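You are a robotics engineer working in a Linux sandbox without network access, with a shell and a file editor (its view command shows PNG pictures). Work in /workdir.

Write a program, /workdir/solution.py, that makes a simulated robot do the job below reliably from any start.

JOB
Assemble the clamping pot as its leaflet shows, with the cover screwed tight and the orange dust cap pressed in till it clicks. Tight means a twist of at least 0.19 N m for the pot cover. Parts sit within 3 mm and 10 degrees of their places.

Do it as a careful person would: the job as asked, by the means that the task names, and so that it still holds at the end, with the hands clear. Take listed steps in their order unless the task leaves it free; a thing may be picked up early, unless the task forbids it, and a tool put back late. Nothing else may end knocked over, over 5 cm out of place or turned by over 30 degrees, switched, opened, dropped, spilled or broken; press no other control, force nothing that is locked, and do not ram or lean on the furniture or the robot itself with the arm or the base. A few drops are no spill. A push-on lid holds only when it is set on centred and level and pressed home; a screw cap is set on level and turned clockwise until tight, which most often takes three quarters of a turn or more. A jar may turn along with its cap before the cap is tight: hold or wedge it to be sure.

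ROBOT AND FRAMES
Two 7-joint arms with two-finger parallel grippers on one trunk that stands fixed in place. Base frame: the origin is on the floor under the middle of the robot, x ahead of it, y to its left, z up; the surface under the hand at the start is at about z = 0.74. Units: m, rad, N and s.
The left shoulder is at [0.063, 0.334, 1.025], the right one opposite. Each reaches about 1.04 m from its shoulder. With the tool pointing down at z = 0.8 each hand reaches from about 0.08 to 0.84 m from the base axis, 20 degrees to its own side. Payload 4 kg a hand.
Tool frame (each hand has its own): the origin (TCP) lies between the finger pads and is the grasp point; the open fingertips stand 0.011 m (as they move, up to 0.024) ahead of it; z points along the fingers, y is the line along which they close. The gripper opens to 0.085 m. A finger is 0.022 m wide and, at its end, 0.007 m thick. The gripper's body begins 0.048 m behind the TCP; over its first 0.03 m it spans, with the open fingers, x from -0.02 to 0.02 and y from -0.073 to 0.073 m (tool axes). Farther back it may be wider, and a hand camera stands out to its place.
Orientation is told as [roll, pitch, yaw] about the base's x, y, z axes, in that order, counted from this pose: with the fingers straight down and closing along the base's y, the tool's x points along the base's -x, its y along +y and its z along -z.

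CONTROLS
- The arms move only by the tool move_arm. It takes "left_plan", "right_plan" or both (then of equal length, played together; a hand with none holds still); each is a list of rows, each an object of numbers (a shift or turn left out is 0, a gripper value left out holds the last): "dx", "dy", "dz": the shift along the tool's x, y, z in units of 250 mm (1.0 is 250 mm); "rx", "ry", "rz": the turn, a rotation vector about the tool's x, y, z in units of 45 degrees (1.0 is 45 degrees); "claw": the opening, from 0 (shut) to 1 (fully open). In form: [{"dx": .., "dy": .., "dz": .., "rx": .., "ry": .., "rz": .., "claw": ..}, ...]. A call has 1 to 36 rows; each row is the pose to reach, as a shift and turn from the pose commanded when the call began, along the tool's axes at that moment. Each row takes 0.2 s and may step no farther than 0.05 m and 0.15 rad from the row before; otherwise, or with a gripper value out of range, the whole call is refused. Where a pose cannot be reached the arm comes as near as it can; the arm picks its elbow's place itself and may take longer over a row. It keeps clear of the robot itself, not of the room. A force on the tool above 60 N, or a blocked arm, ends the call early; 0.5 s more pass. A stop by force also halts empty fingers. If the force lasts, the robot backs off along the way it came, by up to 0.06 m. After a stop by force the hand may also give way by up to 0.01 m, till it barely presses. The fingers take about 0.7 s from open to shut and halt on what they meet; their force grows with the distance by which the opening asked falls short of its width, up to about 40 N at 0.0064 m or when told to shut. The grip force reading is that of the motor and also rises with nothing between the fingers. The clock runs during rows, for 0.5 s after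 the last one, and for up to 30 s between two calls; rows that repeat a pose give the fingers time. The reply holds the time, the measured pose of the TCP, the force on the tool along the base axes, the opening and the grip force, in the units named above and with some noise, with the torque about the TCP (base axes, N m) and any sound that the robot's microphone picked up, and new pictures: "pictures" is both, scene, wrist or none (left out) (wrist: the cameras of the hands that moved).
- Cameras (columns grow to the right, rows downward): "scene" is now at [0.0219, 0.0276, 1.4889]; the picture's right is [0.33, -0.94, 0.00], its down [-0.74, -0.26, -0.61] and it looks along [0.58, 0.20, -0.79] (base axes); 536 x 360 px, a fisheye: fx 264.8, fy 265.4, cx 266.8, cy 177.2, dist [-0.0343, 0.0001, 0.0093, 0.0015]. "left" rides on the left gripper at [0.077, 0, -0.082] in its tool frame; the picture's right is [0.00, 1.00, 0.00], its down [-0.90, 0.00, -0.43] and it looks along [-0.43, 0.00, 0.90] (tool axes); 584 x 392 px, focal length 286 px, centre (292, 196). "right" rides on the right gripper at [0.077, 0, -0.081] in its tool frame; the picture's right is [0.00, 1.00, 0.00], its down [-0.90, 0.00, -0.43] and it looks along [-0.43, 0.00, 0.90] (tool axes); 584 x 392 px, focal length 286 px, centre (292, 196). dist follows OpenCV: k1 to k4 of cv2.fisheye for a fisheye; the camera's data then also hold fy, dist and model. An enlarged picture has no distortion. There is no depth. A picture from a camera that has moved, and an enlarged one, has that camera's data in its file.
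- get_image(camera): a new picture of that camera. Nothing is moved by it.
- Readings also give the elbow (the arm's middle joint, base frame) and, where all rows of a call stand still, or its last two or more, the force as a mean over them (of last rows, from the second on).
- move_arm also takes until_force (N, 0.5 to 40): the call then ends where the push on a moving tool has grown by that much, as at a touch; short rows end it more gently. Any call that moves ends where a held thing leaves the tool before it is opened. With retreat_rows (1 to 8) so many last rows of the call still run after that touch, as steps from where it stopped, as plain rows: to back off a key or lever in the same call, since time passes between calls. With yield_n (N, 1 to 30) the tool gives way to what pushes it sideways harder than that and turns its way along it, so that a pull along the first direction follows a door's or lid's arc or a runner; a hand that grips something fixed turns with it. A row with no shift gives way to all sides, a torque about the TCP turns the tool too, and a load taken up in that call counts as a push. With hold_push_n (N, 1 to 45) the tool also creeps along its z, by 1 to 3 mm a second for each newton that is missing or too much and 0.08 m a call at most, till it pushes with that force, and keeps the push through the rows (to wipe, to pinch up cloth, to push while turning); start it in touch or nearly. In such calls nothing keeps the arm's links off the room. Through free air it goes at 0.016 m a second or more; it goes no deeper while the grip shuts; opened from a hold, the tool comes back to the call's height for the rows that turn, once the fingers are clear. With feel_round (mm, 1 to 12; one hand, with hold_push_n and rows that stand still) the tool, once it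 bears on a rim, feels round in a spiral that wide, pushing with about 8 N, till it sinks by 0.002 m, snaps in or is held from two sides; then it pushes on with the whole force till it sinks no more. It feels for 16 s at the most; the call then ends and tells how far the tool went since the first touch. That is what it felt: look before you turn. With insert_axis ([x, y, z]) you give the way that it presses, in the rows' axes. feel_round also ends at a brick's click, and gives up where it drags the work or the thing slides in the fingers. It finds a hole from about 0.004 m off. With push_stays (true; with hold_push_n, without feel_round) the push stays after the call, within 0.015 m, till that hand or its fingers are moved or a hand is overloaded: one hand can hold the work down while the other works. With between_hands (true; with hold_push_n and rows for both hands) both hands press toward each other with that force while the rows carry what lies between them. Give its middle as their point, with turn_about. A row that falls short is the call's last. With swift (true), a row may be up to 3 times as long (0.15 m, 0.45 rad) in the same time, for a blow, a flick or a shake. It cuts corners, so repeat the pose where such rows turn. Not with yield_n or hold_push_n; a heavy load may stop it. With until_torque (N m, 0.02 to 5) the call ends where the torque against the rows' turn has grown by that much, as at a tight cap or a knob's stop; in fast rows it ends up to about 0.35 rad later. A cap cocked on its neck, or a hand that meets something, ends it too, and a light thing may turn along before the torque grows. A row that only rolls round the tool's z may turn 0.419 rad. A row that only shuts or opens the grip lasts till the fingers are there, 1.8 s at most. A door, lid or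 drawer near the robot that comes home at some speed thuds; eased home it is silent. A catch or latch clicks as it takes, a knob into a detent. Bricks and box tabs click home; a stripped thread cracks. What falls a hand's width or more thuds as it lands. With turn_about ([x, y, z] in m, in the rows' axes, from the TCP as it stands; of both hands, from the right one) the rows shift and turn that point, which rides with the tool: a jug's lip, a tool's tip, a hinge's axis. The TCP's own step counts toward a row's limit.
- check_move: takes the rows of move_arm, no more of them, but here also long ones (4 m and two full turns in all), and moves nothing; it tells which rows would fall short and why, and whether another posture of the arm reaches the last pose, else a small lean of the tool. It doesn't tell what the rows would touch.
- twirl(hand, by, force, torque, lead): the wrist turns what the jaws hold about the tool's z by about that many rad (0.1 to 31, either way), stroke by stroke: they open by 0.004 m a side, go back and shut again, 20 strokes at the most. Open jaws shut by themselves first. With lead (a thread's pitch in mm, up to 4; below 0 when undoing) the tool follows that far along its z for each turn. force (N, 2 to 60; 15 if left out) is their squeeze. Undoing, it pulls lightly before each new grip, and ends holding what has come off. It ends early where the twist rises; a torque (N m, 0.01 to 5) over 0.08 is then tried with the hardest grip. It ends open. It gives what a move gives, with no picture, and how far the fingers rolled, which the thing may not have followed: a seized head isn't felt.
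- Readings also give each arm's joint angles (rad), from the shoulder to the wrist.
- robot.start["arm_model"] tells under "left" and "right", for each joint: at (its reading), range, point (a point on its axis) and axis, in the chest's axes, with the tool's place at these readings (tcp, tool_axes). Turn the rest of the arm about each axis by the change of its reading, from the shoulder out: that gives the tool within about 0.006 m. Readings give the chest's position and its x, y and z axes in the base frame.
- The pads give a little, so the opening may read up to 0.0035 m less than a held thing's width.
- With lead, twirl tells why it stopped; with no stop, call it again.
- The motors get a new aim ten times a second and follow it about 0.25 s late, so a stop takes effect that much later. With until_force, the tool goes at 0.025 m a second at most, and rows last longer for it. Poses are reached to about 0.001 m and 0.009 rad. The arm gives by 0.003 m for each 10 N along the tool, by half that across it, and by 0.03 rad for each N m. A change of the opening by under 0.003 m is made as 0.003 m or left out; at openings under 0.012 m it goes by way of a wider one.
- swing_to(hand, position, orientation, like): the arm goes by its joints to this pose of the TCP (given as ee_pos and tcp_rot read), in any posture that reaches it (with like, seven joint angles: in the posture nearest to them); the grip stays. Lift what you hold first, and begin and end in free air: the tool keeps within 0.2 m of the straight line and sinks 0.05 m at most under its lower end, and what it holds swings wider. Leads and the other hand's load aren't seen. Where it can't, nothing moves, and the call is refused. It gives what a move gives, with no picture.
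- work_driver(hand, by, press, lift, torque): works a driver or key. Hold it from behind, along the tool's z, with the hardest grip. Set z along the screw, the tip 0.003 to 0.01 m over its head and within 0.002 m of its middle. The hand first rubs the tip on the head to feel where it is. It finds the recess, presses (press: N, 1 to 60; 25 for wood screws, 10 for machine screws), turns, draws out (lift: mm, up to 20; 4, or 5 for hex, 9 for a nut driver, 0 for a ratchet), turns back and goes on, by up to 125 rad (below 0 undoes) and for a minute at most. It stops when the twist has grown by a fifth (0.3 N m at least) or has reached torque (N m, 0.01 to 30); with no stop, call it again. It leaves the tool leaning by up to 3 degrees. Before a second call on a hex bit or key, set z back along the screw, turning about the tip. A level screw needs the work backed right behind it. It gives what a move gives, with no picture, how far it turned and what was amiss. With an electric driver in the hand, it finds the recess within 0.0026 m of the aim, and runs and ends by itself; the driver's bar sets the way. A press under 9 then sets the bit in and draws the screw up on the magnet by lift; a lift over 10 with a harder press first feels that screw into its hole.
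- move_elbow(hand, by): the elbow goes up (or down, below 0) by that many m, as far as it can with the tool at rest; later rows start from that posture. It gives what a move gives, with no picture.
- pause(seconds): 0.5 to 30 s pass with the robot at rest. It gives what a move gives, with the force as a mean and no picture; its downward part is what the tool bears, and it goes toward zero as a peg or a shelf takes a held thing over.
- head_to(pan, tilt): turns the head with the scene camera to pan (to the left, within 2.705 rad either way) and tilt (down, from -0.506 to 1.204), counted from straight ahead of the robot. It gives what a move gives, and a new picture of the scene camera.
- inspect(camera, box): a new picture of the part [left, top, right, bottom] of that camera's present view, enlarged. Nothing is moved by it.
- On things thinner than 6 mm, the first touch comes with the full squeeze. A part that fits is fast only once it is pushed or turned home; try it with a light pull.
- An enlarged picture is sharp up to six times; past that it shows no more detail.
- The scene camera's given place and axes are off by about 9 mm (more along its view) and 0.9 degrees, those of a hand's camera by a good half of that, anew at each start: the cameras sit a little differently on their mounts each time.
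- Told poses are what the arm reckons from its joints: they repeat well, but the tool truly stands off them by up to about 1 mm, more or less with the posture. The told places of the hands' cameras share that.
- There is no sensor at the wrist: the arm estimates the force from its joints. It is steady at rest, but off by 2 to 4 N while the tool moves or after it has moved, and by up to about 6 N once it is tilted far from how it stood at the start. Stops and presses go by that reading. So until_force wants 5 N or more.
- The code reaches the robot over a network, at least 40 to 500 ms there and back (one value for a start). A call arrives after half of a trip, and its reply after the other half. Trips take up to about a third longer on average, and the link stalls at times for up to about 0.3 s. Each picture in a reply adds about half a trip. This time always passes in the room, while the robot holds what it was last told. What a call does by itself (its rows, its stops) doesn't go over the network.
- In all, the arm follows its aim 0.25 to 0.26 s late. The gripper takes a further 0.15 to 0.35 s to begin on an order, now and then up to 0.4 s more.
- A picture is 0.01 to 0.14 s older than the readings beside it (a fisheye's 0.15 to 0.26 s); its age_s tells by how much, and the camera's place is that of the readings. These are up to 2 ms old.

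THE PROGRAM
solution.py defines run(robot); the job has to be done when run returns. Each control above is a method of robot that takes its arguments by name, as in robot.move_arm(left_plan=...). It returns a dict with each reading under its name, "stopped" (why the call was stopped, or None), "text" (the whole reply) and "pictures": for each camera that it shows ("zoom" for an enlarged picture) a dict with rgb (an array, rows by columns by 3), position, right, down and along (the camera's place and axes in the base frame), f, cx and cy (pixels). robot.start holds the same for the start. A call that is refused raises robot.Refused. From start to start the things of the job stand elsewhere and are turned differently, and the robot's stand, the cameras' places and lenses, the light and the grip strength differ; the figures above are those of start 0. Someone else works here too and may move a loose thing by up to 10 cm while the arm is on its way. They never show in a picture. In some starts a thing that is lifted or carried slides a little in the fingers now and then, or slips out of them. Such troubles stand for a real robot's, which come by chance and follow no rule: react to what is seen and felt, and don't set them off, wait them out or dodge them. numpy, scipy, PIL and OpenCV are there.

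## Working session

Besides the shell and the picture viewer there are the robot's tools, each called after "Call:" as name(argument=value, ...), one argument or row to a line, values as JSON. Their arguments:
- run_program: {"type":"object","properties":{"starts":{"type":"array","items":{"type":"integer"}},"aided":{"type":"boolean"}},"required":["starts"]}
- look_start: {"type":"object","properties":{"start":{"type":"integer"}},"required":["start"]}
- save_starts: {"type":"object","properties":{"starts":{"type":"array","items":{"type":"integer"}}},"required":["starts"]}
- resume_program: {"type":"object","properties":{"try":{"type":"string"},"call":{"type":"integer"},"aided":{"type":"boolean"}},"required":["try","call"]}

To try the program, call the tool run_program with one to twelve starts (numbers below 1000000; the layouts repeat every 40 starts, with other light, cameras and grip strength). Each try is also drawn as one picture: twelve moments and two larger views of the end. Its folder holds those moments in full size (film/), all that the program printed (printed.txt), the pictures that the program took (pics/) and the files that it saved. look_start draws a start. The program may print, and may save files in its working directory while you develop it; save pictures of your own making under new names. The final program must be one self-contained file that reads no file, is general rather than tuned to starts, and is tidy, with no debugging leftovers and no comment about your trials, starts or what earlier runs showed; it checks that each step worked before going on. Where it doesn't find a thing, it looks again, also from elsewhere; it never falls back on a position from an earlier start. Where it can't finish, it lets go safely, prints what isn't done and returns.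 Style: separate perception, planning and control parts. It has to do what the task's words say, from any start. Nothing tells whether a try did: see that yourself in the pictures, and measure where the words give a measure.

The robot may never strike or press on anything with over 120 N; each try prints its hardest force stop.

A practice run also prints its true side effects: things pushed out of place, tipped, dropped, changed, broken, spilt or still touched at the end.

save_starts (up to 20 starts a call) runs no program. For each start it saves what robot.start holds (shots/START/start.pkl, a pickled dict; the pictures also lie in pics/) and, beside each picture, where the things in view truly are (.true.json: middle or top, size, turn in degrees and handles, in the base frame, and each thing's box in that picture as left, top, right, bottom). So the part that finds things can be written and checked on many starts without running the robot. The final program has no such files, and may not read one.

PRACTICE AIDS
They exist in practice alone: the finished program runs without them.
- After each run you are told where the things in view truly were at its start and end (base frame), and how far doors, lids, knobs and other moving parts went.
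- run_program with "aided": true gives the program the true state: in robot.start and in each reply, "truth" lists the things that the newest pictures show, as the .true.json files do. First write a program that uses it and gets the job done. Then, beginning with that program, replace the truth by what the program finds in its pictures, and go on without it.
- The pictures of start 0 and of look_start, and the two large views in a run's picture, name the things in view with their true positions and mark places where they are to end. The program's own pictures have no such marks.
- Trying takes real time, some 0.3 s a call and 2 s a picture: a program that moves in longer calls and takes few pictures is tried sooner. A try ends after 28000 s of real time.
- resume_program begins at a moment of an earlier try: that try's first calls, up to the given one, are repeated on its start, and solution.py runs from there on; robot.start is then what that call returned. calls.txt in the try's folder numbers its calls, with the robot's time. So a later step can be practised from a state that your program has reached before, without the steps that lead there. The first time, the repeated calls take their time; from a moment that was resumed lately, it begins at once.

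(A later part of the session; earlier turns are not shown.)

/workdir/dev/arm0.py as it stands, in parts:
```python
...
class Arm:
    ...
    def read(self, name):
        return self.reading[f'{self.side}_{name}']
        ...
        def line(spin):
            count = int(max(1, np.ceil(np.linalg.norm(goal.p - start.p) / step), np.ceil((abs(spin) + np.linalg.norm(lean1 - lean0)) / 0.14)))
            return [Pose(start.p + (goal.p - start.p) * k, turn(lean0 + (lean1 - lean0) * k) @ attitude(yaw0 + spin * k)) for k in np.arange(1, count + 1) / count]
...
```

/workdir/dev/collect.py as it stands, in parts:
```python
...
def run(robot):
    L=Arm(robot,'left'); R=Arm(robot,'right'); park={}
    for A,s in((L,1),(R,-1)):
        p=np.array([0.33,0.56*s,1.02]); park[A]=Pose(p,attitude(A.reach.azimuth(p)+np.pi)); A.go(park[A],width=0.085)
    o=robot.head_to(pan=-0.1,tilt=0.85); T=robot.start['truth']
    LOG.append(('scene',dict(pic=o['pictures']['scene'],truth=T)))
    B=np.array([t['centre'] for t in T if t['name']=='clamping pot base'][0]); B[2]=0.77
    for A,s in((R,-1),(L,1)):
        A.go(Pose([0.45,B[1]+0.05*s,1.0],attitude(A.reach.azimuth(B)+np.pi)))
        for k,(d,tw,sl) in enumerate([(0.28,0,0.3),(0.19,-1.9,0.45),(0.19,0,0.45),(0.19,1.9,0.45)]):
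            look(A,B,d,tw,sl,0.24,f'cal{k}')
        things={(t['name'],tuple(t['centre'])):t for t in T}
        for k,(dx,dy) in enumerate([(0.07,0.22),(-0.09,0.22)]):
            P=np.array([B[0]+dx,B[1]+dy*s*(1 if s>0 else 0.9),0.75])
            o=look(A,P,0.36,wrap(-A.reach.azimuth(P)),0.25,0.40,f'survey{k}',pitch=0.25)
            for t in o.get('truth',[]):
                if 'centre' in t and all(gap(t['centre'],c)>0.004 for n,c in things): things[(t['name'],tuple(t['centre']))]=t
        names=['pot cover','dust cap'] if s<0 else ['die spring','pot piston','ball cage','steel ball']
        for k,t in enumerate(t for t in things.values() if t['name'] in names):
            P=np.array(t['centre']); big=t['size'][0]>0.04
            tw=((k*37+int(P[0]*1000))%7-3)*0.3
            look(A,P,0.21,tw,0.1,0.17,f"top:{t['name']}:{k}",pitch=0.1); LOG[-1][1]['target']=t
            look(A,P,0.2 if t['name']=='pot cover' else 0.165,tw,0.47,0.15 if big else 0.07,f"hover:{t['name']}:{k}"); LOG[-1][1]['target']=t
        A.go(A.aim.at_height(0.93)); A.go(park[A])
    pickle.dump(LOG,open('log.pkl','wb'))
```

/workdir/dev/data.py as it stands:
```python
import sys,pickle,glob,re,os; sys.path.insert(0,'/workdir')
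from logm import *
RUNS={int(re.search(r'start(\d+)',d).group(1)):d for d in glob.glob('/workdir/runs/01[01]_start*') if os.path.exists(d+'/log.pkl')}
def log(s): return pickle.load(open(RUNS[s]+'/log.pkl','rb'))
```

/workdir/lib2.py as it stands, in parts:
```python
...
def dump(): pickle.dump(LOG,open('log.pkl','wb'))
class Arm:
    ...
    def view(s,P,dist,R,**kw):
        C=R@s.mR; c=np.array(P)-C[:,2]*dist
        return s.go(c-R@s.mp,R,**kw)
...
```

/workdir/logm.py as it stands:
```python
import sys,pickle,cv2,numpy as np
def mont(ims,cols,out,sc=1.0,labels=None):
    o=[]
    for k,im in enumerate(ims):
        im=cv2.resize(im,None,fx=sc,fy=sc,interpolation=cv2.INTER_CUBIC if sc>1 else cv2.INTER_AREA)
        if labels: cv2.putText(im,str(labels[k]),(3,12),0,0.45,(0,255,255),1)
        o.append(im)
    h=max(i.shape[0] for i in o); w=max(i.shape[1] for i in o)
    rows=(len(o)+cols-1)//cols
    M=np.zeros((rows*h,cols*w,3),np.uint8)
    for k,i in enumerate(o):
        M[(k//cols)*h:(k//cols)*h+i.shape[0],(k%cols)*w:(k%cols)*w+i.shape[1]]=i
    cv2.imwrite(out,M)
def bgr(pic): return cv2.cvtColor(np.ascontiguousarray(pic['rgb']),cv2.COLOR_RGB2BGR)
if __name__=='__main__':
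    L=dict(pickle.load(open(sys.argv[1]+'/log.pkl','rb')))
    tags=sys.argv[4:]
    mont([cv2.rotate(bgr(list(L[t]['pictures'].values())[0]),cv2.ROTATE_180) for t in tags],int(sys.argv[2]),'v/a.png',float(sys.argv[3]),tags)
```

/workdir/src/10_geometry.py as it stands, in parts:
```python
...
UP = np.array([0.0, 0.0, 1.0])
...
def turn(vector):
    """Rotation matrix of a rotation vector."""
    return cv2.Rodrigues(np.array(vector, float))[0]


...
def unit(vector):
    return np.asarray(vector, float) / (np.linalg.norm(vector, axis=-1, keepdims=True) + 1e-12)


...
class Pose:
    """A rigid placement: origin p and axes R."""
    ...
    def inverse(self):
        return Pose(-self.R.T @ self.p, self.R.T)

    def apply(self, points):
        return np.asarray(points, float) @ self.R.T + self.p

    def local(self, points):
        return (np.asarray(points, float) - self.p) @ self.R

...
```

View /workdir/v/a.png

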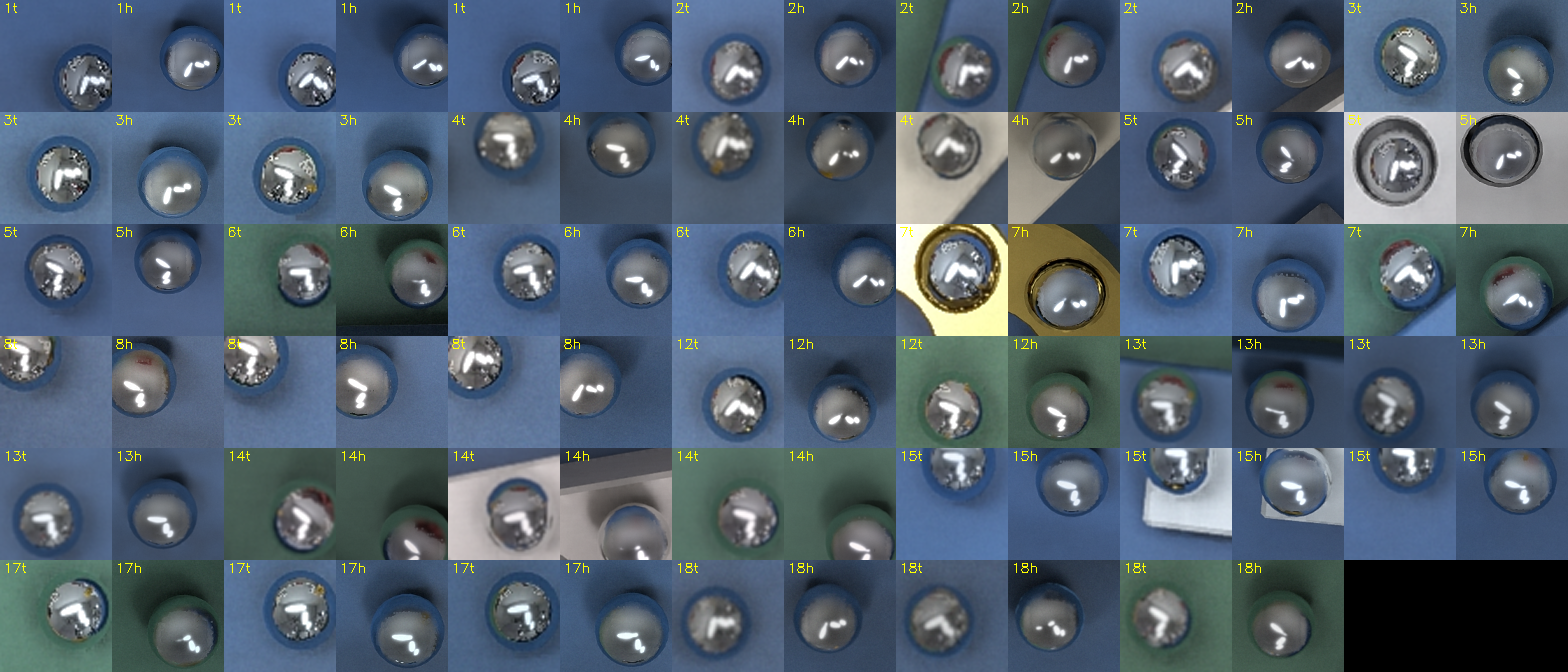

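```bash
cd /workdir; cat > src/15_kit.py <<'E'
# ======================================================================================
# The kit: shapes and measures (m). A part's origin is its middle, its z axis points up.
# ======================================================================================

MM = 0.001
TABLE_TOP = 0.740
BOARD_TOP = TABLE_TOP + 8 * MM


class Prism(NamedTuple):
    """An upright box with rounded corners; with no half sides it is a cylinder."""

    low: float
    high: float
    radius: float = 0.0
    half: tuple = (0.0, 0.0)
    at: tuple = (0.0, 0.0)
    yaw: float = 0.0

    def aside(self, points):
        """Signed distance of points from the prism as seen from above."""
        x, y = points[..., 0] - self.at[0], points[..., 1] - self.at[1]
        cos, sin = np.cos(self.yaw), np.sin(self.yaw)
        u, v = abs(cos * x + sin * y) - self.half[0], abs(cos * y - sin * x) - self.half[1]
        outside = np.hypot(np.maximum(u, 0), np.maximum(v, 0))
        return outside + np.minimum(np.maximum(u, v), 0) - self.radius

    def holds(self, points, depth=0.0):
        z = points[..., 2]
        return (self.aside(points) < -depth) & (z > self.low + depth) & (z < self.high - depth)


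def cylinder(radius, low, high, at=(0, 0)):
    """A cylinder from measures in mm."""
    return Prism(low * MM, high * MM, radius * MM, at=(at[0] * MM, at[1] * MM))


def box(half, low, high, at=(0, 0)):
    """A box from measures in mm."""
    return Prism(low * MM, high * MM, 0.0, (half[0] * MM, half[1] * MM), (at[0] * MM, at[1] * MM))


def circle(radius, z, at=(0, 0)):
    """Points and tangents along a circular edge, from measures in mm."""
    angles = np.linspace(0, 2 * np.pi, int(20 + 1.5 * radius), endpoint=False)
    out = np.stack([np.cos(angles), np.sin(angles), 0 * angles], axis=1)
    return np.stack([(radius * out + [*at, z]) * MM, np.cross(UP, out)])


def segment(start, end, count=16):
    """Points and tangents along a straight edge, from measures in mm."""
    points = np.linspace(start, end, count + 2)[1:-1] * MM
    return np.stack([points, np.tile(unit(np.subtract(end, start)), (count, 1))])


def square(half, z):
    corners = [(half, half, z), (-half, half, z), (-half, -half, z), (half, -half, z)]
    return np.hstack([segment(corners[k - 1], corners[k]) for k in range(4)])


class Shape:
    """A solid body and the sharp edges on it that a camera can find."""

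    def __init__(self, name, body, edges):
        self.name, self.body, self.edges = name, body, np.hstack(edges)
        self.radius = max(prism.radius for prism in body)
        self.half_height = max(prism.high for prism in body)

    def all_edges(self, eye):
        return self.edges

    def outline(self, eye):
        """Points and tangents of the edges that can be seen from `eye`."""
        edges = self.all_edges(eye)
        steps = np.array([1, 2, 4, 7, 10, 14, 19, 25, 35]) * MM
        sight = edges[0] + steps[:, None, None] * unit(eye - edges[0])
        hidden = np.any([prism.holds(sight, 0.15 * MM) for prism in self.body], axis=(0, 1))
        return edges[:, ~hidden]
E
cat > src/20_vision.py <<'E'
# ======================================================================================
# Perception: pictures, and fitting shapes to them
# ======================================================================================


class View:
    """One picture and the camera that took it."""

    def __init__(self, picture):
        axes = np.array([picture["right"], picture["down"], picture["along"]]).T
        self.camera = Pose(picture["position"], Rotation.from_matrix(axes).as_matrix())
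        self.focal = np.array([picture["f"], picture.get("fy", picture["f"])])
        self.middle = np.array([picture["cx"], picture["cy"]]) - 0.5
        self.fisheye = picture.get("dist") if picture.get("model") == "fisheye" else None
        self.rgb = cv2.GaussianBlur(picture["rgb"].astype(np.float32), (0, 0), 0.7)
        self.tones = 16 * np.sqrt(self.rgb)
        self.size = np.array(self.rgb.shape[1::-1])

    def pixels(self, seen):
        """Pixels of points given in the camera's own axes."""
        flat = seen[..., :2] / np.maximum(seen[..., 2:], 1e-3)
        if self.fisheye is not None:
            spread = np.linalg.norm(flat, axis=-1, keepdims=True) + 1e-9
            angle = np.arctan(spread)
            flat = flat / spread * angle * np.polyval([*self.fisheye[::-1], 1], angle**2)
        return flat * self.focal + self.middle

    def project(self, points):
        return self.pixels(self.camera.local(points))

    def scale(self, point):
        """Pixels per metre at a point."""
        return self.focal[0] / max(self.camera.local(point)[2], 0.01)

    def shows(self, points, margin=0.0):
        pixels = self.project(points)
        return np.all((pixels > margin) & (pixels < self.size - 1 - margin), axis=-1)

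    def along_ray(self, point, z):
        """The point at height z that is seen at the same pixel."""
        ray = point - self.camera.p
        return self.camera.p + ray * (z - self.camera.p[2]) / ray[2]

    def ground_point(self, pixel, z):
        flat = (np.asarray(pixel) - self.middle) / self.focal
        return self.along_ray(self.camera.apply([*flat, 1.0]), z)


def sample(image, pixels):
    return cv2.remap(image, pixels.astype(np.float32), None, cv2.INTER_LINEAR, None, cv2.BORDER_REPLICATE)


class TopView:
    """A view redrawn as a map of the level plane through `middle`: x to the right, y downward."""

    def __init__(self, view, middle, half, step):
        offsets = np.arange(-half, half, step)
        self.step = step
        self.points = np.stack([*np.meshgrid(offsets, offsets), np.zeros((len(offsets),) * 2)], -1) + middle
        self.valid = view.shows(self.points)
        self.rgb = sample(view.rgb, view.project(self.points))

    def ring_likeness(self, radii, blur):
        """For each place, how much of circles with these radii lies on edges (0 to 1)."""
        tones = cv2.GaussianBlur(16 * np.sqrt(self.rgb), (0, 0), 0.8)
        slope = cv2.Sobel(tones, -1, 1, 0) + 1j * cv2.Sobel(tones, -1, 0, 1)
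        field = (slope**2).sum(-1) * self.valid
        size = cv2.GaussianBlur(abs(field), (0, 0), blur / self.step) + 40.0**2
        reach = int(max(radii) / self.step) + 2
        spots = np.arange(-reach, reach + 1) * self.step
        spots = spots + 1j * spots[:, None]
        band = sum(np.exp(-((abs(spots) - radius) / self.step) ** 2) for radius in radii)
        rings = band / band.sum() * np.exp(2j * np.angle(spots))
        return sum(
            cv2.filter2D(cv2.GaussianBlur(part(field), (0, 0), blur / self.step) / size, -1, part(rings))
            for part in (np.real, np.imag)
        )

    def peaks(self, score, least, spacing, most=6):
        """The highest places of a score, best first, no two closer than `spacing`."""
        score, found = np.where(self.valid, score, 0).astype(np.float32), []
        while len(found) < most and score.max() > least:
            row, column = np.unravel_index(score.argmax(), score.shape)
            found.append(self.points[row, column])
            cv2.circle(score, (int(column), int(row)), int(spacing / self.step), 0, -1)
        return found


class Match(NamedTuple):
    """Edge points of a shape, and where a view shows them."""

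    view: View
    points: np.ndarray
    pixels: np.ndarray
    normals: np.ndarray
    expected: int

    def misses(self, seen):
        """Distances (m) of the points from their edges, for a pose in the camera's axes."""
        points = seen.apply(self.points)
        across = ((self.view.pixels(points) - self.pixels) * self.normals).sum(1)
        return across * points[:, 2] / self.view.focal[0]


def match_edges(view, shape, pose, reach):
    """Looks for an edge within `reach` of each visible edge point of the shape."""
    points, tangents = shape.outline(pose.local(view.camera.p))
    shown = view.shows(pose.apply(points), 3)
    points, tangents = points[shown], tangents[shown]
    if not len(points):
        return Match(view, points, np.zeros((0, 2)), np.zeros((0, 2)), 0)
    pixels = view.project(pose.apply(points))
    along = unit(view.project(pose.apply(points + 1e-4 * tangents)) - pixels)
    normals = along @ [[0, 1], [-1, 0]]
    reach = max(reach * view.scale(pose.p), 1.5)
    offsets = np.arange(-reach - 1, reach + 1.01, 0.5)
    lines = pixels[:, None] + offsets[:, None] * normals[:, None]
    profile = np.mean([sample(view.tones, lines + k * along[:, None]) for k in (-1.5, 0, 1.5)], axis=0)
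    steep = np.linalg.norm(profile[:, 2:] - profile[:, :-2], axis=2)
    before, here, after, offsets = steep[:, :-2], steep[:, 1:-1], steep[:, 2:], offsets[2:-2]
    merit = np.sqrt(here) * ((here >= before) & (here >= after) & (here > 2.5))
    best = np.arange(len(points)), np.argmax(merit * np.exp(-0.5 * (offsets / reach) ** 2), axis=1)
    bend = np.minimum(before[best] - 2 * here[best] + after[best], -1e-6)
    shift = offsets[best[1]] + 0.25 * (before[best] - after[best]) / bend
    found = merit[best] > 0
    return Match(view, points[found], (pixels + shift[:, None] * normals)[found], normals[found], len(points))


def solve(misses, values, spread, tolerance, rounds=3):
    """Robust least squares; each value is drawn towards zero as its `spread` allows."""
    for _ in range(rounds):
        now = misses(values)
        slopes = np.array([misses(values + 1e-6 * step) - now for step in np.eye(len(values))]) / 1e-6
        weighted = slopes * 0.1 / (tolerance**2 + now**2) / (1 + (now / tolerance / 2) ** 2)
        pull = 1 / np.square(spread)
        values = values - np.linalg.solve(weighted @ slopes.T + np.diag(pull), weighted @ now + pull * values)
    return values


def nudge(values):
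    """The pose made of a shift (first three values) and a rotation vector (next three)."""
    return Pose(values[:3], turn(values[3:6]))


def fit_pose(views, shape, guess, spread, reach=3 * MM):
    """Moves a shape from a guessed pose until its edges lie on those in the views.

    `spread` tells how unsure the guess is, along and about its own axes. Returns the
    pose and the share of the edges that the worst view confirms.
    """
    values = np.zeros(6)

    def misses(values):
        pose = guess @ nudge(values)
        return np.concatenate([match.misses(match.view.camera.inverse() @ pose) for match in matches])

    for within in np.geomspace(reach, 0.5 * MM, 7):
        matches = [match_edges(view, shape, guess @ nudge(values), within) for view in views]
        values = solve(misses, values, spread, within / 3, rounds=2)
    pose = guess @ nudge(values)
    return pose, min(agreement(view, shape, pose) for view in views)


def agreement(view, shape, pose):
    """The share of a shape's edges that the view shows where they should be."""
    match = match_edges(view, shape, pose, 0.5 * MM)
    tolerance = 0.2 * MM + 0.5 / view.scale(pose.p)
    return np.sum(abs(match.misses(view.camera.inverse() @ pose)) < tolerance) / max(match.expected, 20)
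E
cat > dev/imports.py <<'E'
from typing import NamedTuple

import cv2
import numpy as np
from scipy.spatial.transform import Rotation
E
cat > dev/base.py <<'E'
import glob
for _f in ['/workdir/dev/imports.py']+sorted(glob.glob('/workdir/src/[1-9]*.py')):
    exec(compile(open(_f).read(),_f,'exec'))
from data import *
def overlay(view,items,sc=1,im=None):
    if im is None: im=cv2.resize(np.clip(view.rgb,0,255).astype(np.uint8)[...,::-1],None,fx=sc,fy=sc,interpolation=cv2.INTER_CUBIC)
    for shape,pose in items:
        for u in (view.project(pose.apply(shape.outline(pose.local(view.camera.p))[0]))+.5)*sc-.5:
            if abs(u).max()<5000: cv2.circle(im,(int(u[0]*16),int(u[1]*16)),10,(0,0,255),-1,cv2.LINE_AA,4)
    return im
E
cat > /tmp/cal.py <<'E'
import sys; sys.path.insert(0,'/workdir/dev')
from base import *
import time
Q=[(1,1),(-1,1),(-1,-1),(1,-1)]
BASE=Shape('base',[box((55,55),0,12),cylinder(33,12,20.5),cylinder(7.5,20,46.5)],
  [square(55,0),square(55,12),circle(31.5,22),circle(6,48)]+[circle(7,22,(15*a,15*b)) for a,b in Q]+[circle(4,12,(44*a,44*b)) for a,b in Q if a==b])
def cal(views,guess):
    ms=[];qs=[]
    for v in views:
        t=TopView(v,guess.p+[0,0,.022],.085,MM); sc=t.ring_likeness([.032],1.2*MM); p=t.peaks(sc,0.3,.02)[0]
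        pose,q=fit_pose([v],BASE,Pose(p-[0,0,.022],guess.R),[.003,.003,.005,.015,.015,.05],4*MM); qs.append((round(float(sc.max()),2),round(float(q),2)))
        ms.append(match_edges(v,BASE,pose,.5*MM))
    def misses(x):
        base=guess@nudge(x[6:]); skew=nudge(x[:6])
        return np.concatenate([m.misses((m.view.camera@skew).inverse()@base) for m in ms])
    x=np.zeros(12); sp=[.005]*3+[.01]*3+[.03,.03,1e-5,1e-5,1e-5,.1]
    for tol in(.02,.003,.0005,.0002): x=solve(misses,x,sp,tol)
    return nudge(x[:6]),guess@nudge(x[6:]),qs,np.median(abs(misses(x))),x
C={}
for s in sorted(RUNS):
    L=log(s); B=np.array([t['centre'] for t in L[0][1]['truth'] if t['name']=='clamping pot base'][0]); B[2]=.748
    for side in('right','left'):
        V=[View(o['pic']) for t,o in L if t.startswith('cal') and o['side']==side]; t0=time.time()
        try: skew,base,qs,res,x=cal(V,Pose(B+[.01,-.01,0],turn([0,0,.03])))
        except Exception as e: print(s,side,'fail',e); continue
        C[s,side]=(skew.p,skew.R,base.p,base.R)
        print(s,side[0],np.round(x[:6]*1000,1),'base',np.round((base.p-B)[:2]*1000,1),round(base.yaw*1000,1),'res %.3f'%(res*1000),min(q[0] for q in qs),min(q[1] for q in qs),'%.1fs'%(time.time()-t0))
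pickle.dump(C,open('dev/cal.pkl','wb'))
E
python /tmp/cal.py
```

```text
1 r [ 1.5 -5.  11.2 -0.2  2.  -0.8] base [0.3 0.3] 3.3 res 0.199 0.8 0.78 0.1s
1 l [ -4.3  -1.3 -11.7  -4.2  -2.7  -1.7] base [0.5 0.9] 6.2 res 0.112 0.91 0.45 0.1s
2 r [ 3.4  4.6 -6.4 -0.5  1.4 -1.8] base [-0.4 -0.6] -4.3 res 0.141 0.94 0.81 0.1s
2 l [-3.   1.  -6.4  4.1  0.4 -2.8] base [-0.3 -0.5] -0.0 res 0.154 0.92 0.47 0.1s
3 r [-0.9  1.5 -2.5  1.4  5.5  2.9] base [0.4 0.4] 7.8 res 0.148 0.96 0.84 0.1s
3 l [ 0.6 -2.   3.4 -3.8 -6.  -4.6] base [1.5 0.7] 5.2 res 0.104 0.94 0.81 0.1s
4 r [ 3.  -2.8 -9.7 -2.6  1.4 -1.4] base [ 0.8 -0. ] -12.4 res 0.153 0.95 0.47 0.1s
4 l [ -1.2   3.2  -0.6 -10.8  -0.9  -0.6] base [ 1.6 -0.6] 6.9 res 0.181 0.96 0.75 0.1s
5 r [ 2.4 -0.4  0.  -7.3  5.4  0.8] base [-0.4  0.7] 2.1 res 0.137 0.96 0.83 0.1s
5 left fail list index out of range
6 r [ 1.2  1.6 -6.8 -3.8 -1.8 -1.9] base [0.6 0.7] -0.6 res 0.199 0.95 0.79 0.1s
6 l [-2.3  1.4  0.4 -0.5 -2.4 -1.2] base [-0.4  0.5] 1.4 res 0.145 0.95 0.83 0.1s
7 r [-1.1 -1.4 11.6  5.3 -0.8 -0.4] base [-0.2 -1.3] -6.3 res 0.129 0.83 0.84 0.1s
7 l [-0.1 -4.   8.5 -9.  -0.8  1.1] base [-0.8  0.6] -1.3 res 0.142 0.79 0.83 0.1s
8 r [-2.9  2.  -5.4 -2.  -1.2 -0.4] base [-1.2  0.2] 3.1 res 0.142 0.96 0.83 0.1s
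8 l [ 5.6  1.   8.7 -2.3  2.3 -2.1] base [-0.8  1. ] -3.0 res 0.165 0.89 0.83 0.1s
12 r [ 0.6  0.4 -1.2 -6.5 -2.2 -2. ] base [0.2 0.2] -5.1 res 0.134 0.96 0.79 0.1s
12 l [ 1.9 -1.  -1.5 -1.8  0.6 -1. ] base [-0.8  1.3] -3.5 res 0.133 0.95 0.79 0.1s
13 r [-1.8 -1.3  1.1 -2.3  4.1  5.2] base [-0.5 -0.3] -1.7 res 0.149 0.95 0.82 0.1s
13 l [ 2.  -0.4 -1.4  6.5 -2.1 -1.6] base [-1.5  1.7] 2.0 res 0.182 0.95 0.77 0.1s
14 r [-2.5  0.6 -3.8 -5.   3.1  1.9] base [-0.4  0.6] 8.2 res 0.151 0.96 0.77 0.1s
14 l [-2.6 -4.8  9.7  6.7  2.8  1.4] base [1.5 1.1] 13.9 res 0.171 0.74 0.81 0.1s
15 r [ 2.4  5.7  5.9  5.  -7.1 -5.2] base [-0.4  0.1] -9.9 res 0.110 0.96 0.82 0.1s
15 l [ 0.8  3.5  7.7  0.8 -2.5 -1.5] base [-0.9 -0.4] 6.1 res 0.149 0.92 0.82 0.1s
17 r [-4.9  2.1  7.7 -7.7  2.9  4.1] base [-0.4  0.1] 1.3 res 0.156 0.94 0.81 0.1s
17 l [-2.  -3.3  7.3  2.2 -1.1  0.2] base [-1.  -0.1] -1.0 res 0.147 0.86 0.84 0.1s
18 r [ 1.8  0.4 -1.3 -1.5 -5.  -3.1] base [-0.2 -0. ] 9.1 res 0.184 0.96 0.82 0.1s
18 l [ 2.1 -0.6 -1.7 -5.3  3.8  0.7] base [0.7 0.9] -1.0 res 0.205 0.95 0.73 0.1s
```

```bash
cd /workdir; cat >> dev/base.py <<'E'
CAL=pickle.load(open('/workdir/dev/cal.pkl','rb')) if os.path.exists('/workdir/dev/cal.pkl') else {}
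def cview(s,o):
    v=View(o['pic']); c=CAL[s,o['side']]; v.camera=v.camera@Pose(c[0],c[1]); return v
def cbase(s,side): c=CAL[s,side]; return Pose(c[2],c[3])
E
cat > /tmp/a.py <<'E'
import sys; sys.path.insert(0,'/workdir/dev')
from base import *
Q=[(1,1),(-1,1),(-1,-1),(1,-1)]
BASE=Shape('base',[box((55,55),0,12),cylinder(33,12,20.5),cylinder(7.5,20,46.5)],
  [square(55,0),square(55,12),circle(31.5,22),circle(6,48)]+[circle(7,22,(15*a,15*b)) for a,b in Q]+[circle(4,12,(44*a,44*b)) for a,b in Q if a==b])
ims=[]
for s,side in((3,'right'),(6,'left')):
  for t,o in log(s):
    if t in('cal1','cal2') and o['side']==side:
        v=cview(s,o); ims.append(overlay(v,[(BASE,cbase(s,side))],2.2)[90:-90,270:-270])
mont(ims,2,'v/a.png')
E
python /tmp/a.py
```

```text
(no output)
```

View /workdir/v/a.png

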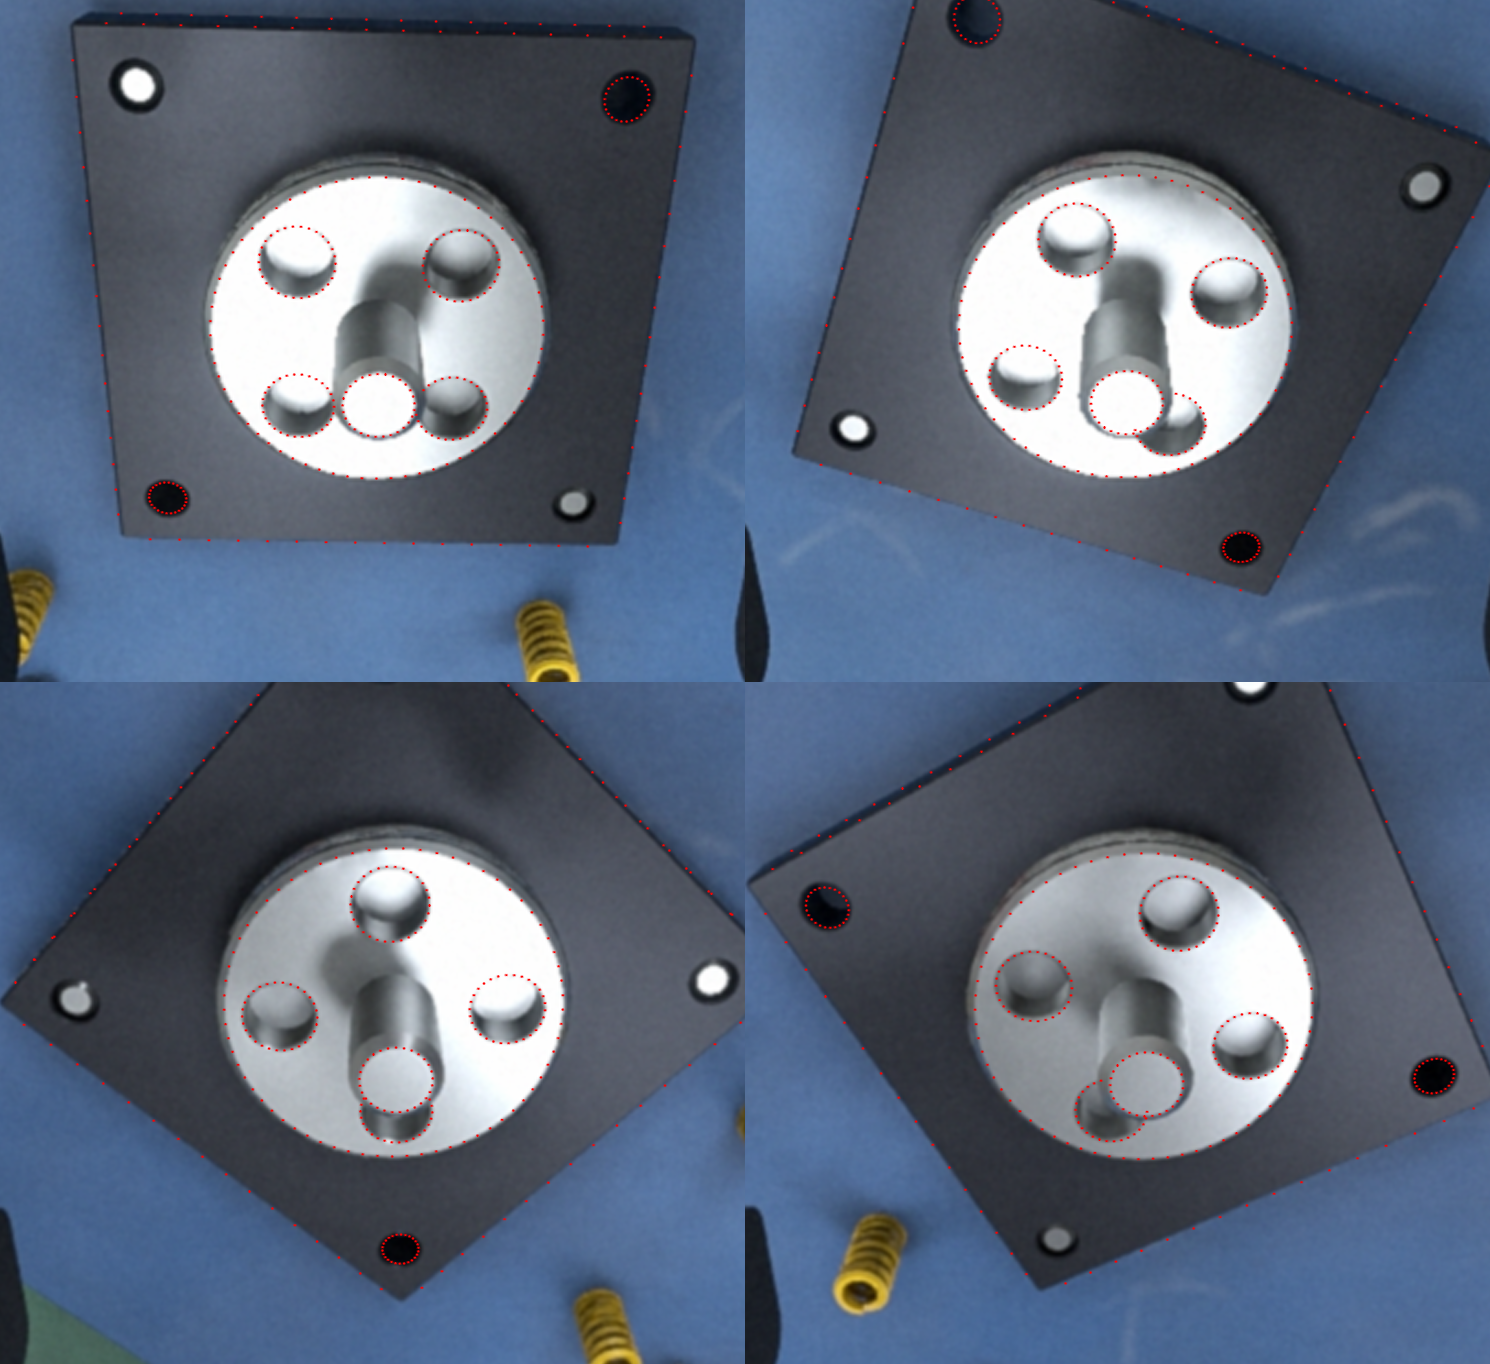

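```bash
cd /workdir; cat >> dev/base.py <<'E'
def refit(obs,body,make,p0,reach=0.9*MM,it=4,spread=None):
    """fit the numbers of one edge group (mm) over (view,pose) pairs"""
    p=np.array(p0,float)
    for k in range(it):
        E0=make(*p); D=[(make(*(p+np.eye(len(p))[i]*.01))[0]-E0[0])/.01 for i in range(len(p))]
        sh=Shape('x',body,[E0]); A=[];b=[];n=0
        for v,pose in obs:
            m=match_edges(v,sh,pose,reach); n+=m.expected
            if not len(m.points): continue
            idx=[np.argmin(abs(E0[0]-q).sum(1)) for q in m.points]; seen=v.camera.inverse()@pose
            r=m.misses(seen); b.append(r); A.append(np.stack([(m._replace(points=m.points+d[idx]*.01).misses(seen)-r)/.01 for d in D],1))
        A=np.vstack(A); b=np.concatenate(b); x=np.zeros(len(p))
        for j in range(5):
            r=b+A@x; w=1/(1+(r/.0002)**2); x=-np.linalg.solve((A.T*w)@A+np.eye(len(p))*1e-7,(A.T*w)@b)
        p+=x; reach=max(reach*.75,.4*MM)
    return np.round(p,2).tolist(),'med %.3f'%(np.median(abs(r))*1000),'found %.2f'%(len(b)/n)
E
cat > /tmp/cal.py <<'E'
import sys; sys.path.insert(0,'/workdir/dev')
from base import *
Q=[(1,1),(-1,1),(-1,-1),(1,-1)]
body=[box((55,55),0,11),cylinder(33,12,20.5),cylinder(7.5,20,46.5)]
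G={'bot':(square,[55,0]),'top':(square,[54.4,12]),'boss':(circle,[31.5,22]),'post':(circle,[6,48]),
 'pock':(lambda r,z,d:np.hstack([circle(r,z,(d*a,d*b)) for a,b in Q]),[7,22,15]),
 'hole':(lambda r,z,d:np.hstack([circle(r,z,(d*a,d*b)) for a,b in Q if a==b]),[4.4,12,44]),
 'pin':(lambda r,z,d:np.hstack([circle(r,z,(d*a,d*b)) for a,b in Q if a!=b]),[3,12,44])}
obs=[(cview(s,o),cbase(s,o['side'])) for s in sorted(RUNS) for t,o in log(s) if t.startswith('cal') and (s,o['side']) in CAL]
for k,(f,p) in G.items(): print(k,refit(obs,body,f,p))
E
python /tmp/cal.py
```

```text
bot ([55.0, 0.8], 'med 0.121', 'found 1.00')
top ([54.45, 12.61], 'med 0.219', 'found 1.00')
boss ([31.48, 22.41], 'med 0.082', 'found 0.99')
post ([6.05, 48.14], 'med 0.083', 'found 0.97')
pock ([6.99, 21.61, 15.05], 'med 0.127', 'found 0.98')
hole ([4.61, 11.8, 44.11], 'med 0.202', 'found 1.00')
pin ([3.06, 11.47, 44.1], 'med 0.116', 'found 0.99')
```

```bash
cd /workdir; cat > /tmp/cal.py <<'E'
import sys; sys.path.insert(0,'/workdir/dev')
from base import *
import base as Bm
Q=[(1,1),(-1,1),(-1,-1),(1,-1)]
body=[box((55,55),0,11),cylinder(33,12,20.5),cylinder(7.5,20,46.5)]
G={'bot':(square,[55,0.8]),'top':(square,[55,11.3]),'boss':(circle,[31.5,22]),'post':(circle,[6,48]),
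 'pock':(lambda r,z,d:np.hstack([circle(r,z,(d*a,d*b)) for a,b in Q]),[7,22,15]),
 'pin':(lambda r,z,d:np.hstack([circle(r,z,(d*a,d*b)) for a,b in Q if a!=b]),[3,11.5,44])}
def cal(views,guess,BASE):
    ms=[];qs=[]
    for v in views:
        t=TopView(v,guess.p+[0,0,.022],.085,MM); sc=t.ring_likeness([.032],1.2*MM); p=t.peaks(sc,0.3,.02)[0]
        pose,q=fit_pose([v],BASE,Pose(p-[0,0,.022],guess.R),[.005,.005,.01,.015,.015,.05],4*MM); qs.append(q)
        ms.append(match_edges(v,BASE,pose,.5*MM))
    def misses(x):
        base=guess@nudge(x[6:]); skew=nudge(x[:6])
        return np.concatenate([m.misses((m.view.camera@skew).inverse()@base) for m in ms])
    x=np.zeros(12); sp=[.005]*3+[.01]*3+[.03,.03,1e-5,1e-5,1e-5,.1]
    for tol in(.02,.003,.0005): x=solve(misses,x,sp,tol)
    for reach in(.0015,.0008,.0005):
        ms=[match_edges(v,BASE,v.camera@(v.camera@nudge(x[:6])).inverse()@guess@nudge(x[6:]),reach) for v in views]; x=solve(misses,x,sp,reach/3)
    return nudge(x[:6]),guess@nudge(x[6:]),min(qs),np.median(abs(misses(x))),x
LOGS={s:log(s) for s in sorted(RUNS)}
for gam,use in((.5,G),(1,[k for k in G if k!='top']),(1,G)):
  BASE=Shape('b',body,[G[k][0](*G[k][1]) for k in use]); C={}; R=[]; obs=[]
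  for s,L in LOGS.items():
    B=np.array([t['centre'] for t in L[0][1]['truth'] if t['name']=='clamping pot base'][0]); B[2]=.748
    for side in('right','left'):
        if (s,side)==(5,'left'): V=[View(o['pic']) for t,o in L if t in('cal0','cal1','cal2') and o['side']==side]
        else: V=[View(o['pic']) for t,o in L if t.startswith('cal') and o['side']==side]
        for v in V: v.tones=255*(v.rgb/255)**gam
        try: skew,base,q,res,x=cal(V,Pose(B+[.01,-.01,0],turn([0,0,.03])),BASE)
        except Exception as e: print(s,side,'fail',e); continue
        C[s,side]=(skew.p,skew.R,base.p,base.R); R.append([*x[:6],*(base.p-B)[:2],base.yaw,res,q/1000])
        for v in V: v.camera=v.camera@skew; obs.append((v,base))
  R=np.array(R)*1000; print(gam,'mean',np.round(R.mean(0),2),'\n std',np.round(R.std(0),2),'minq',R[:,-1].min())
  for k,(f,p) in G.items(): print('  ',k,refit(obs,body,f,p,.6*MM))
pickle.dump(C,open('dev/cal.pkl','wb'))
E
python /tmp/cal.py
```

```text
5 left fail list index out of range
0.5 mean [-0.01  0.23  1.37 -0.6  -0.08 -0.66 -0.08  0.3   1.13  0.12  0.88] 
 std [2.5  2.62 6.55 4.72 3.21 2.28 0.82 0.66 5.73 0.03 0.08] minq 0.5414201183431953
   bot ([54.85, 0.3], 'med 0.095', 'found 0.99')
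   top ([55.11, 11.12], 'med 0.107', 'found 0.96')
   boss ([31.41, 22.34], 'med 0.074', 'found 0.98')
   post ([6.04, 48.08], 'med 0.084', 'found 0.97')
   pock ([6.97, 21.59, 15.01], 'med 0.127', 'found 0.98')
   pin ([3.05, 11.4, 44.0], 'med 0.098', 'found 0.99')
5 left fail list index out of range
1 mean [ 0.04  0.11  1.03 -1.3  -0.3  -0.39 -0.07  0.29  0.64  0.11  0.88] 
 std [2.49 2.63 6.56 4.82 3.32 2.33 0.82 0.66 5.67 0.02 0.11] minq 0.4909747292418772
   bot ([54.93, 0.23], 'med 0.092', 'found 0.99')
   top ([55.21, 11.21], 'med 0.116', 'found 0.97')
   boss ([31.41, 22.32], 'med 0.070', 'found 0.99')
   post ([6.02, 48.12], 'med 0.075', 'found 0.98')
   pock ([7.02, 21.73, 15.03], 'med 0.099', 'found 0.98')
   pin ([2.92, 11.33, 44.06], 'med 0.085', 'found 0.99')
5 left fail list index out of range
1 mean [ 0.03  0.21  1.31 -0.78 -0.25 -0.65 -0.07  0.3   0.94  0.12  0.89] 
 std [2.5  2.63 6.56 4.78 3.22 2.32 0.82 0.66 5.82 0.02 0.07] minq 0.5562130177514792
   bot ([54.88, 0.34], 'med 0.088', 'found 0.99')
   top ([55.13, 11.2], 'med 0.106', 'found 0.97')
   boss ([31.37, 22.32], 'med 0.070', 'found 0.99')
   post ([6.01, 48.12], 'med 0.081', 'found 0.98')
   pock ([7.01, 21.74, 15.01], 'med 0.102', 'found 0.98')
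   pin ([2.92, 11.33, 44.0], 'med 0.082', 'found 0.99')
```

```bash
cd /workdir; python - <<'E'
import re
s=open('src/20_vision.py').read()
s=s.replace("        self.tones = 16 * np.sqrt(self.rgb)\n","").replace("sample(view.tones,","sample(view.rgb,").replace("cv2.GaussianBlur(16 * np.sqrt(self.rgb), (0, 0), 0.8)","cv2.GaussianBlur(self.rgb, (0, 0), 0.8)")
open('src/20_vision.py','w').write(s)
E
cat > /tmp/a.py <<'E'
import sys; sys.path.insert(0,'/workdir/dev')
from base import *
ims=[]
for c,side in(((0.0,0.21),'left'),((-0.06,-0.12),'right')):
    acc=[]
    for s in sorted(RUNS):
        if (s,side) not in CAL: continue
        B=cbase(s,side); B=Pose(B.p)
        for t,o in log(s):
            if t.startswith('survey') and o['side']==side:
                T=TopView(cview(s,o),B.p+[*c,.012],.12,.0003); acc.append(np.where(T.valid[...,None],T.rgb,np.nan))
    im=np.nan_to_num(np.nanmean(acc,0)).astype(np.uint8)[...,::-1].copy()
    for k in range(-110,111,20):
        p=int((k/1000+.12)/.0003); cv2.putText(im,str(int(c[0]*1000+k)),(p-10,12),0,.35,(0,255,255)); cv2.line(im,(p,15),(p,25),(0,255,255)); cv2.putText(im,str(int(c[1]*1000+k)),(0,p+4),0,.35,(0,255,255)); cv2.line(im,(30,p),(40,p),(0,255,255))
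    ims.append(im)
mont(ims,2,'v/a.png')
E
python /tmp/a.py 2>&1 | tail -3
```

```text
(no output)
```

View /workdir/v/a.png

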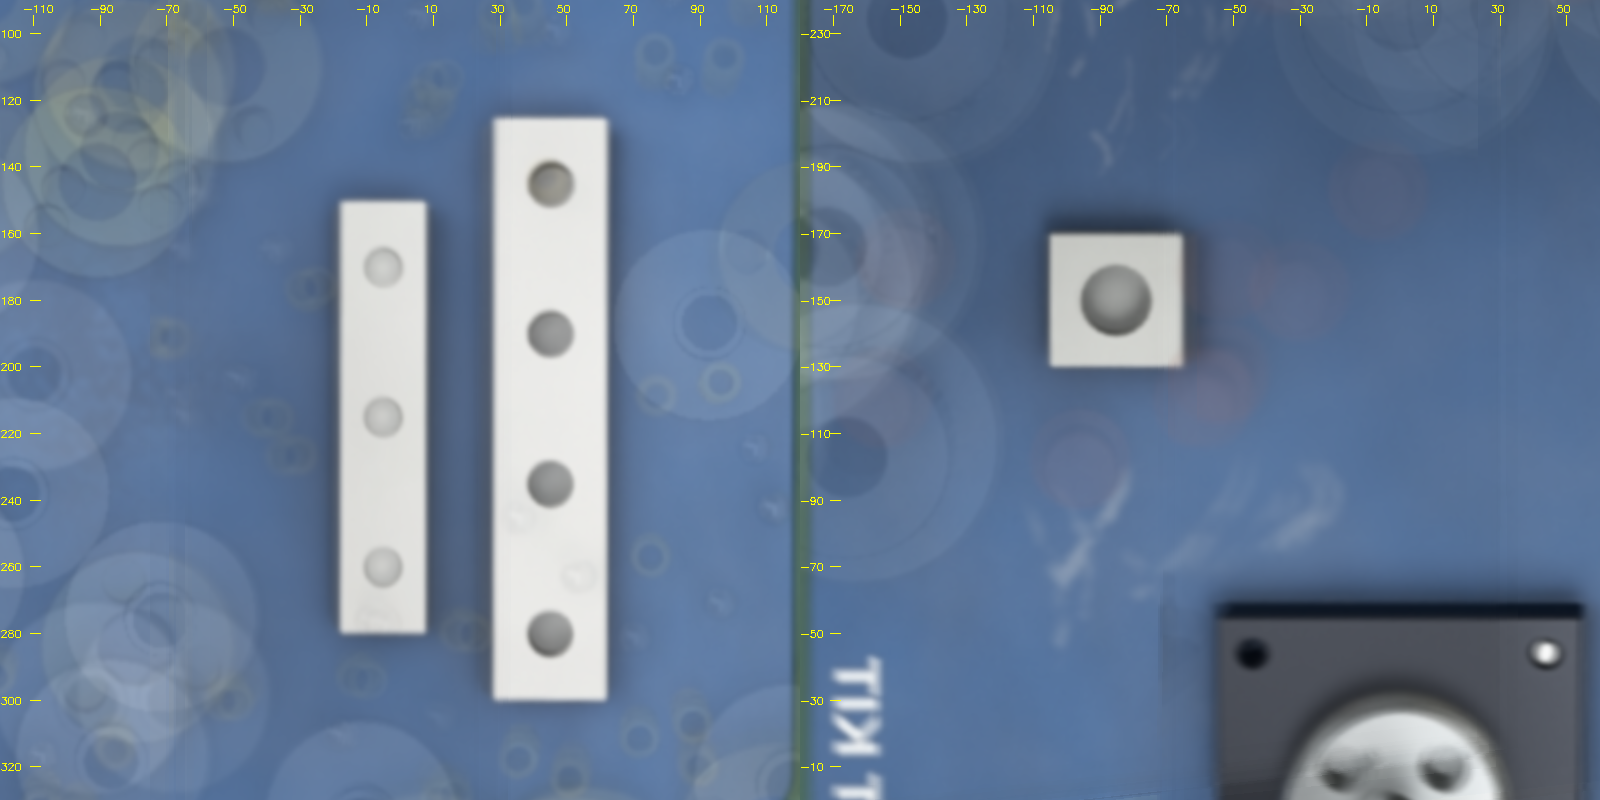

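```bash
cd /workdir; cat > /tmp/a.py <<'E'
import sys; sys.path.insert(0,'/workdir/dev')
from base import *
LOGS={s:log(s) for s in sorted(RUNS)}
def rect(hx,hy,z,cx,cy):
    c=[(cx+hx,cy+hy,z),(cx-hx,cy+hy,z),(cx-hx,cy-hy,z),(cx+hx,cy-hy,z)]
    return np.hstack([segment(c[k-1],c[k]) for k in range(4)])
obs={side:[(cview(s,o),Pose(cbase(s,side).p)) for s,L in LOGS.items() for t,o in L[1:] if o['side']==side and (s,side) in CAL] for side in('left','right')}
far=[cylinder(1,-50,-40)]
print(refit(obs['left'],far,rect,[17,87.5,12,45,212.5],1.5*MM))
print(refit(obs['left'],far,rect,[13,65,11,-5,215],1.5*MM))
print(refit(obs['right'],far,rect,[20,20,12,-85,-150],1.5*MM))
print(refit(obs['left'],far,lambda r,z,x,y:np.hstack([circle(r,z,(x,y+45*k)) for k in range(4)]),[7,12,45,145],1.5*MM))
print(refit(obs['left'],far,lambda r,z,x,y:np.hstack([circle(r,z,(x,y+45*k)) for k in range(3)]),[6,11,-5,170],1.5*MM))
print(refit(obs['right'],far,lambda r,z,x,y:circle(r,z,(x,y)),[10.5,12,-85,-150],1.5*MM))
print(refit(obs['right']+obs['left'],far,lambda hx,hy,cx:rect(hx,hy,0,cx,0),[148,338,-30],2.5*MM))
prov={'pot piston':([cylinder(28,0,10),cylinder(11,10,16)],[circle(27.5,11),circle(8,17)]),
'ball cage':([cylinder(29,0,10)],[circle(28.5,11),circle(12,11)]),
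'pot cover':([cylinder(37.5,0,54),cylinder(25,54,69)],[circle(10,70),circle(25,70)]),
'dust cap':([cylinder(15,7,9),cylinder(11,9,22)],[circle(9,23),circle(15,10)])}
ims=[]
for name,(body,edges) in prov.items():
    sh=Shape(name,body,edges); rs=np.arange(4,42,.125); zs=np.arange(-2,74 if 'cover' in name else 26,.25); acc=np.zeros((len(zs),len(rs))); n=0
    for s,L in LOGS.items():
        vs=[o for t,o in L if name in t and (s,o['side']) in CAL]
        if len(vs)!=2: continue
        t=vs[0]['target']; c=np.array(t['centre']); z=c[2]-t['size'][2]/2
        if abs(z-.748)>.0011: continue
        V=[cview(s,o) for o in vs]; pose,q=fit_pose(V,sh,Pose([c[0],c[1],.748]),[.003,.003,1e-5,1e-5,1e-5,1e-5])
        n+=1
        for v in V:
            g=np.dstack([cv2.Sobel(v.rgb,-1,1,0),cv2.Sobel(v.rgb,-1,0,1)]); mag=np.sqrt(np.linalg.norm(g,axis=2)).astype(np.float32)
            for a in np.arange(0,6.28,.13):
                P=np.stack(np.broadcast_arrays(rs*np.cos(a),rs*np.sin(a),zs[:,None]),-1)*MM
                acc+=sample(mag,v.project(pose.apply(P)))
    print(name,n,t['size'])
    im=cv2.applyColorMap(cv2.normalize(acc[::-1]**2,None,0,255,32).astype(np.uint8),cv2.COLORMAP_INFERNO); im=cv2.resize(im,None,fx=2,fy=4 if 'cover' not in name else 4)
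    if 'cover' in name: im=im[:448]
    for r in range(5,42,5): cv2.putText(im,str(r),(int((r-4)*16)-5,im.shape[0]-4),0,.4,(255,255,255)); cv2.line(im,(int((r-4)*16),im.shape[0]-25),(int((r-4)*16),im.shape[0]-15),(255,255,255))
    for z in range(0,74,5): cv2.putText(im,f'{z}-',(0,int((zs[-1]-z)*16)+5),0,.4,(255,255,255))
    ims.append(im)
mont(ims,2,'v/a.png')
E
python /tmp/a.py 2>&1 | tail -12
```

```text
([17.06, 87.58, 11.31, 44.93, 212.62], 'med 0.245', 'found 0.94')
([13.02, 65.0, 11.17, -5.17, 215.06], 'med 0.256', 'found 0.89')
([19.96, 20.04, 11.25, -85.3, -149.98], 'med 0.237', 'found 0.88')
([6.83, 11.67, 44.96, 145.14], 'med 0.241', 'found 0.94')
([5.9, 11.57, -5.13, 170.05], 'med 0.265', 'found 0.91')
([10.62, 11.33, -85.25, -149.91], 'med 0.202', 'found 0.90')
([149.21, 339.09, -30.21], 'med 0.322', 'found 0.87')
pot piston 12 [0.056, 0.056, 0.017]
ball cage 8 [0.057, 0.057, 0.011]
pot cover 13 [0.075, 0.075, 0.07]
dust cap 11 [0.03, 0.03, 0.023]
```

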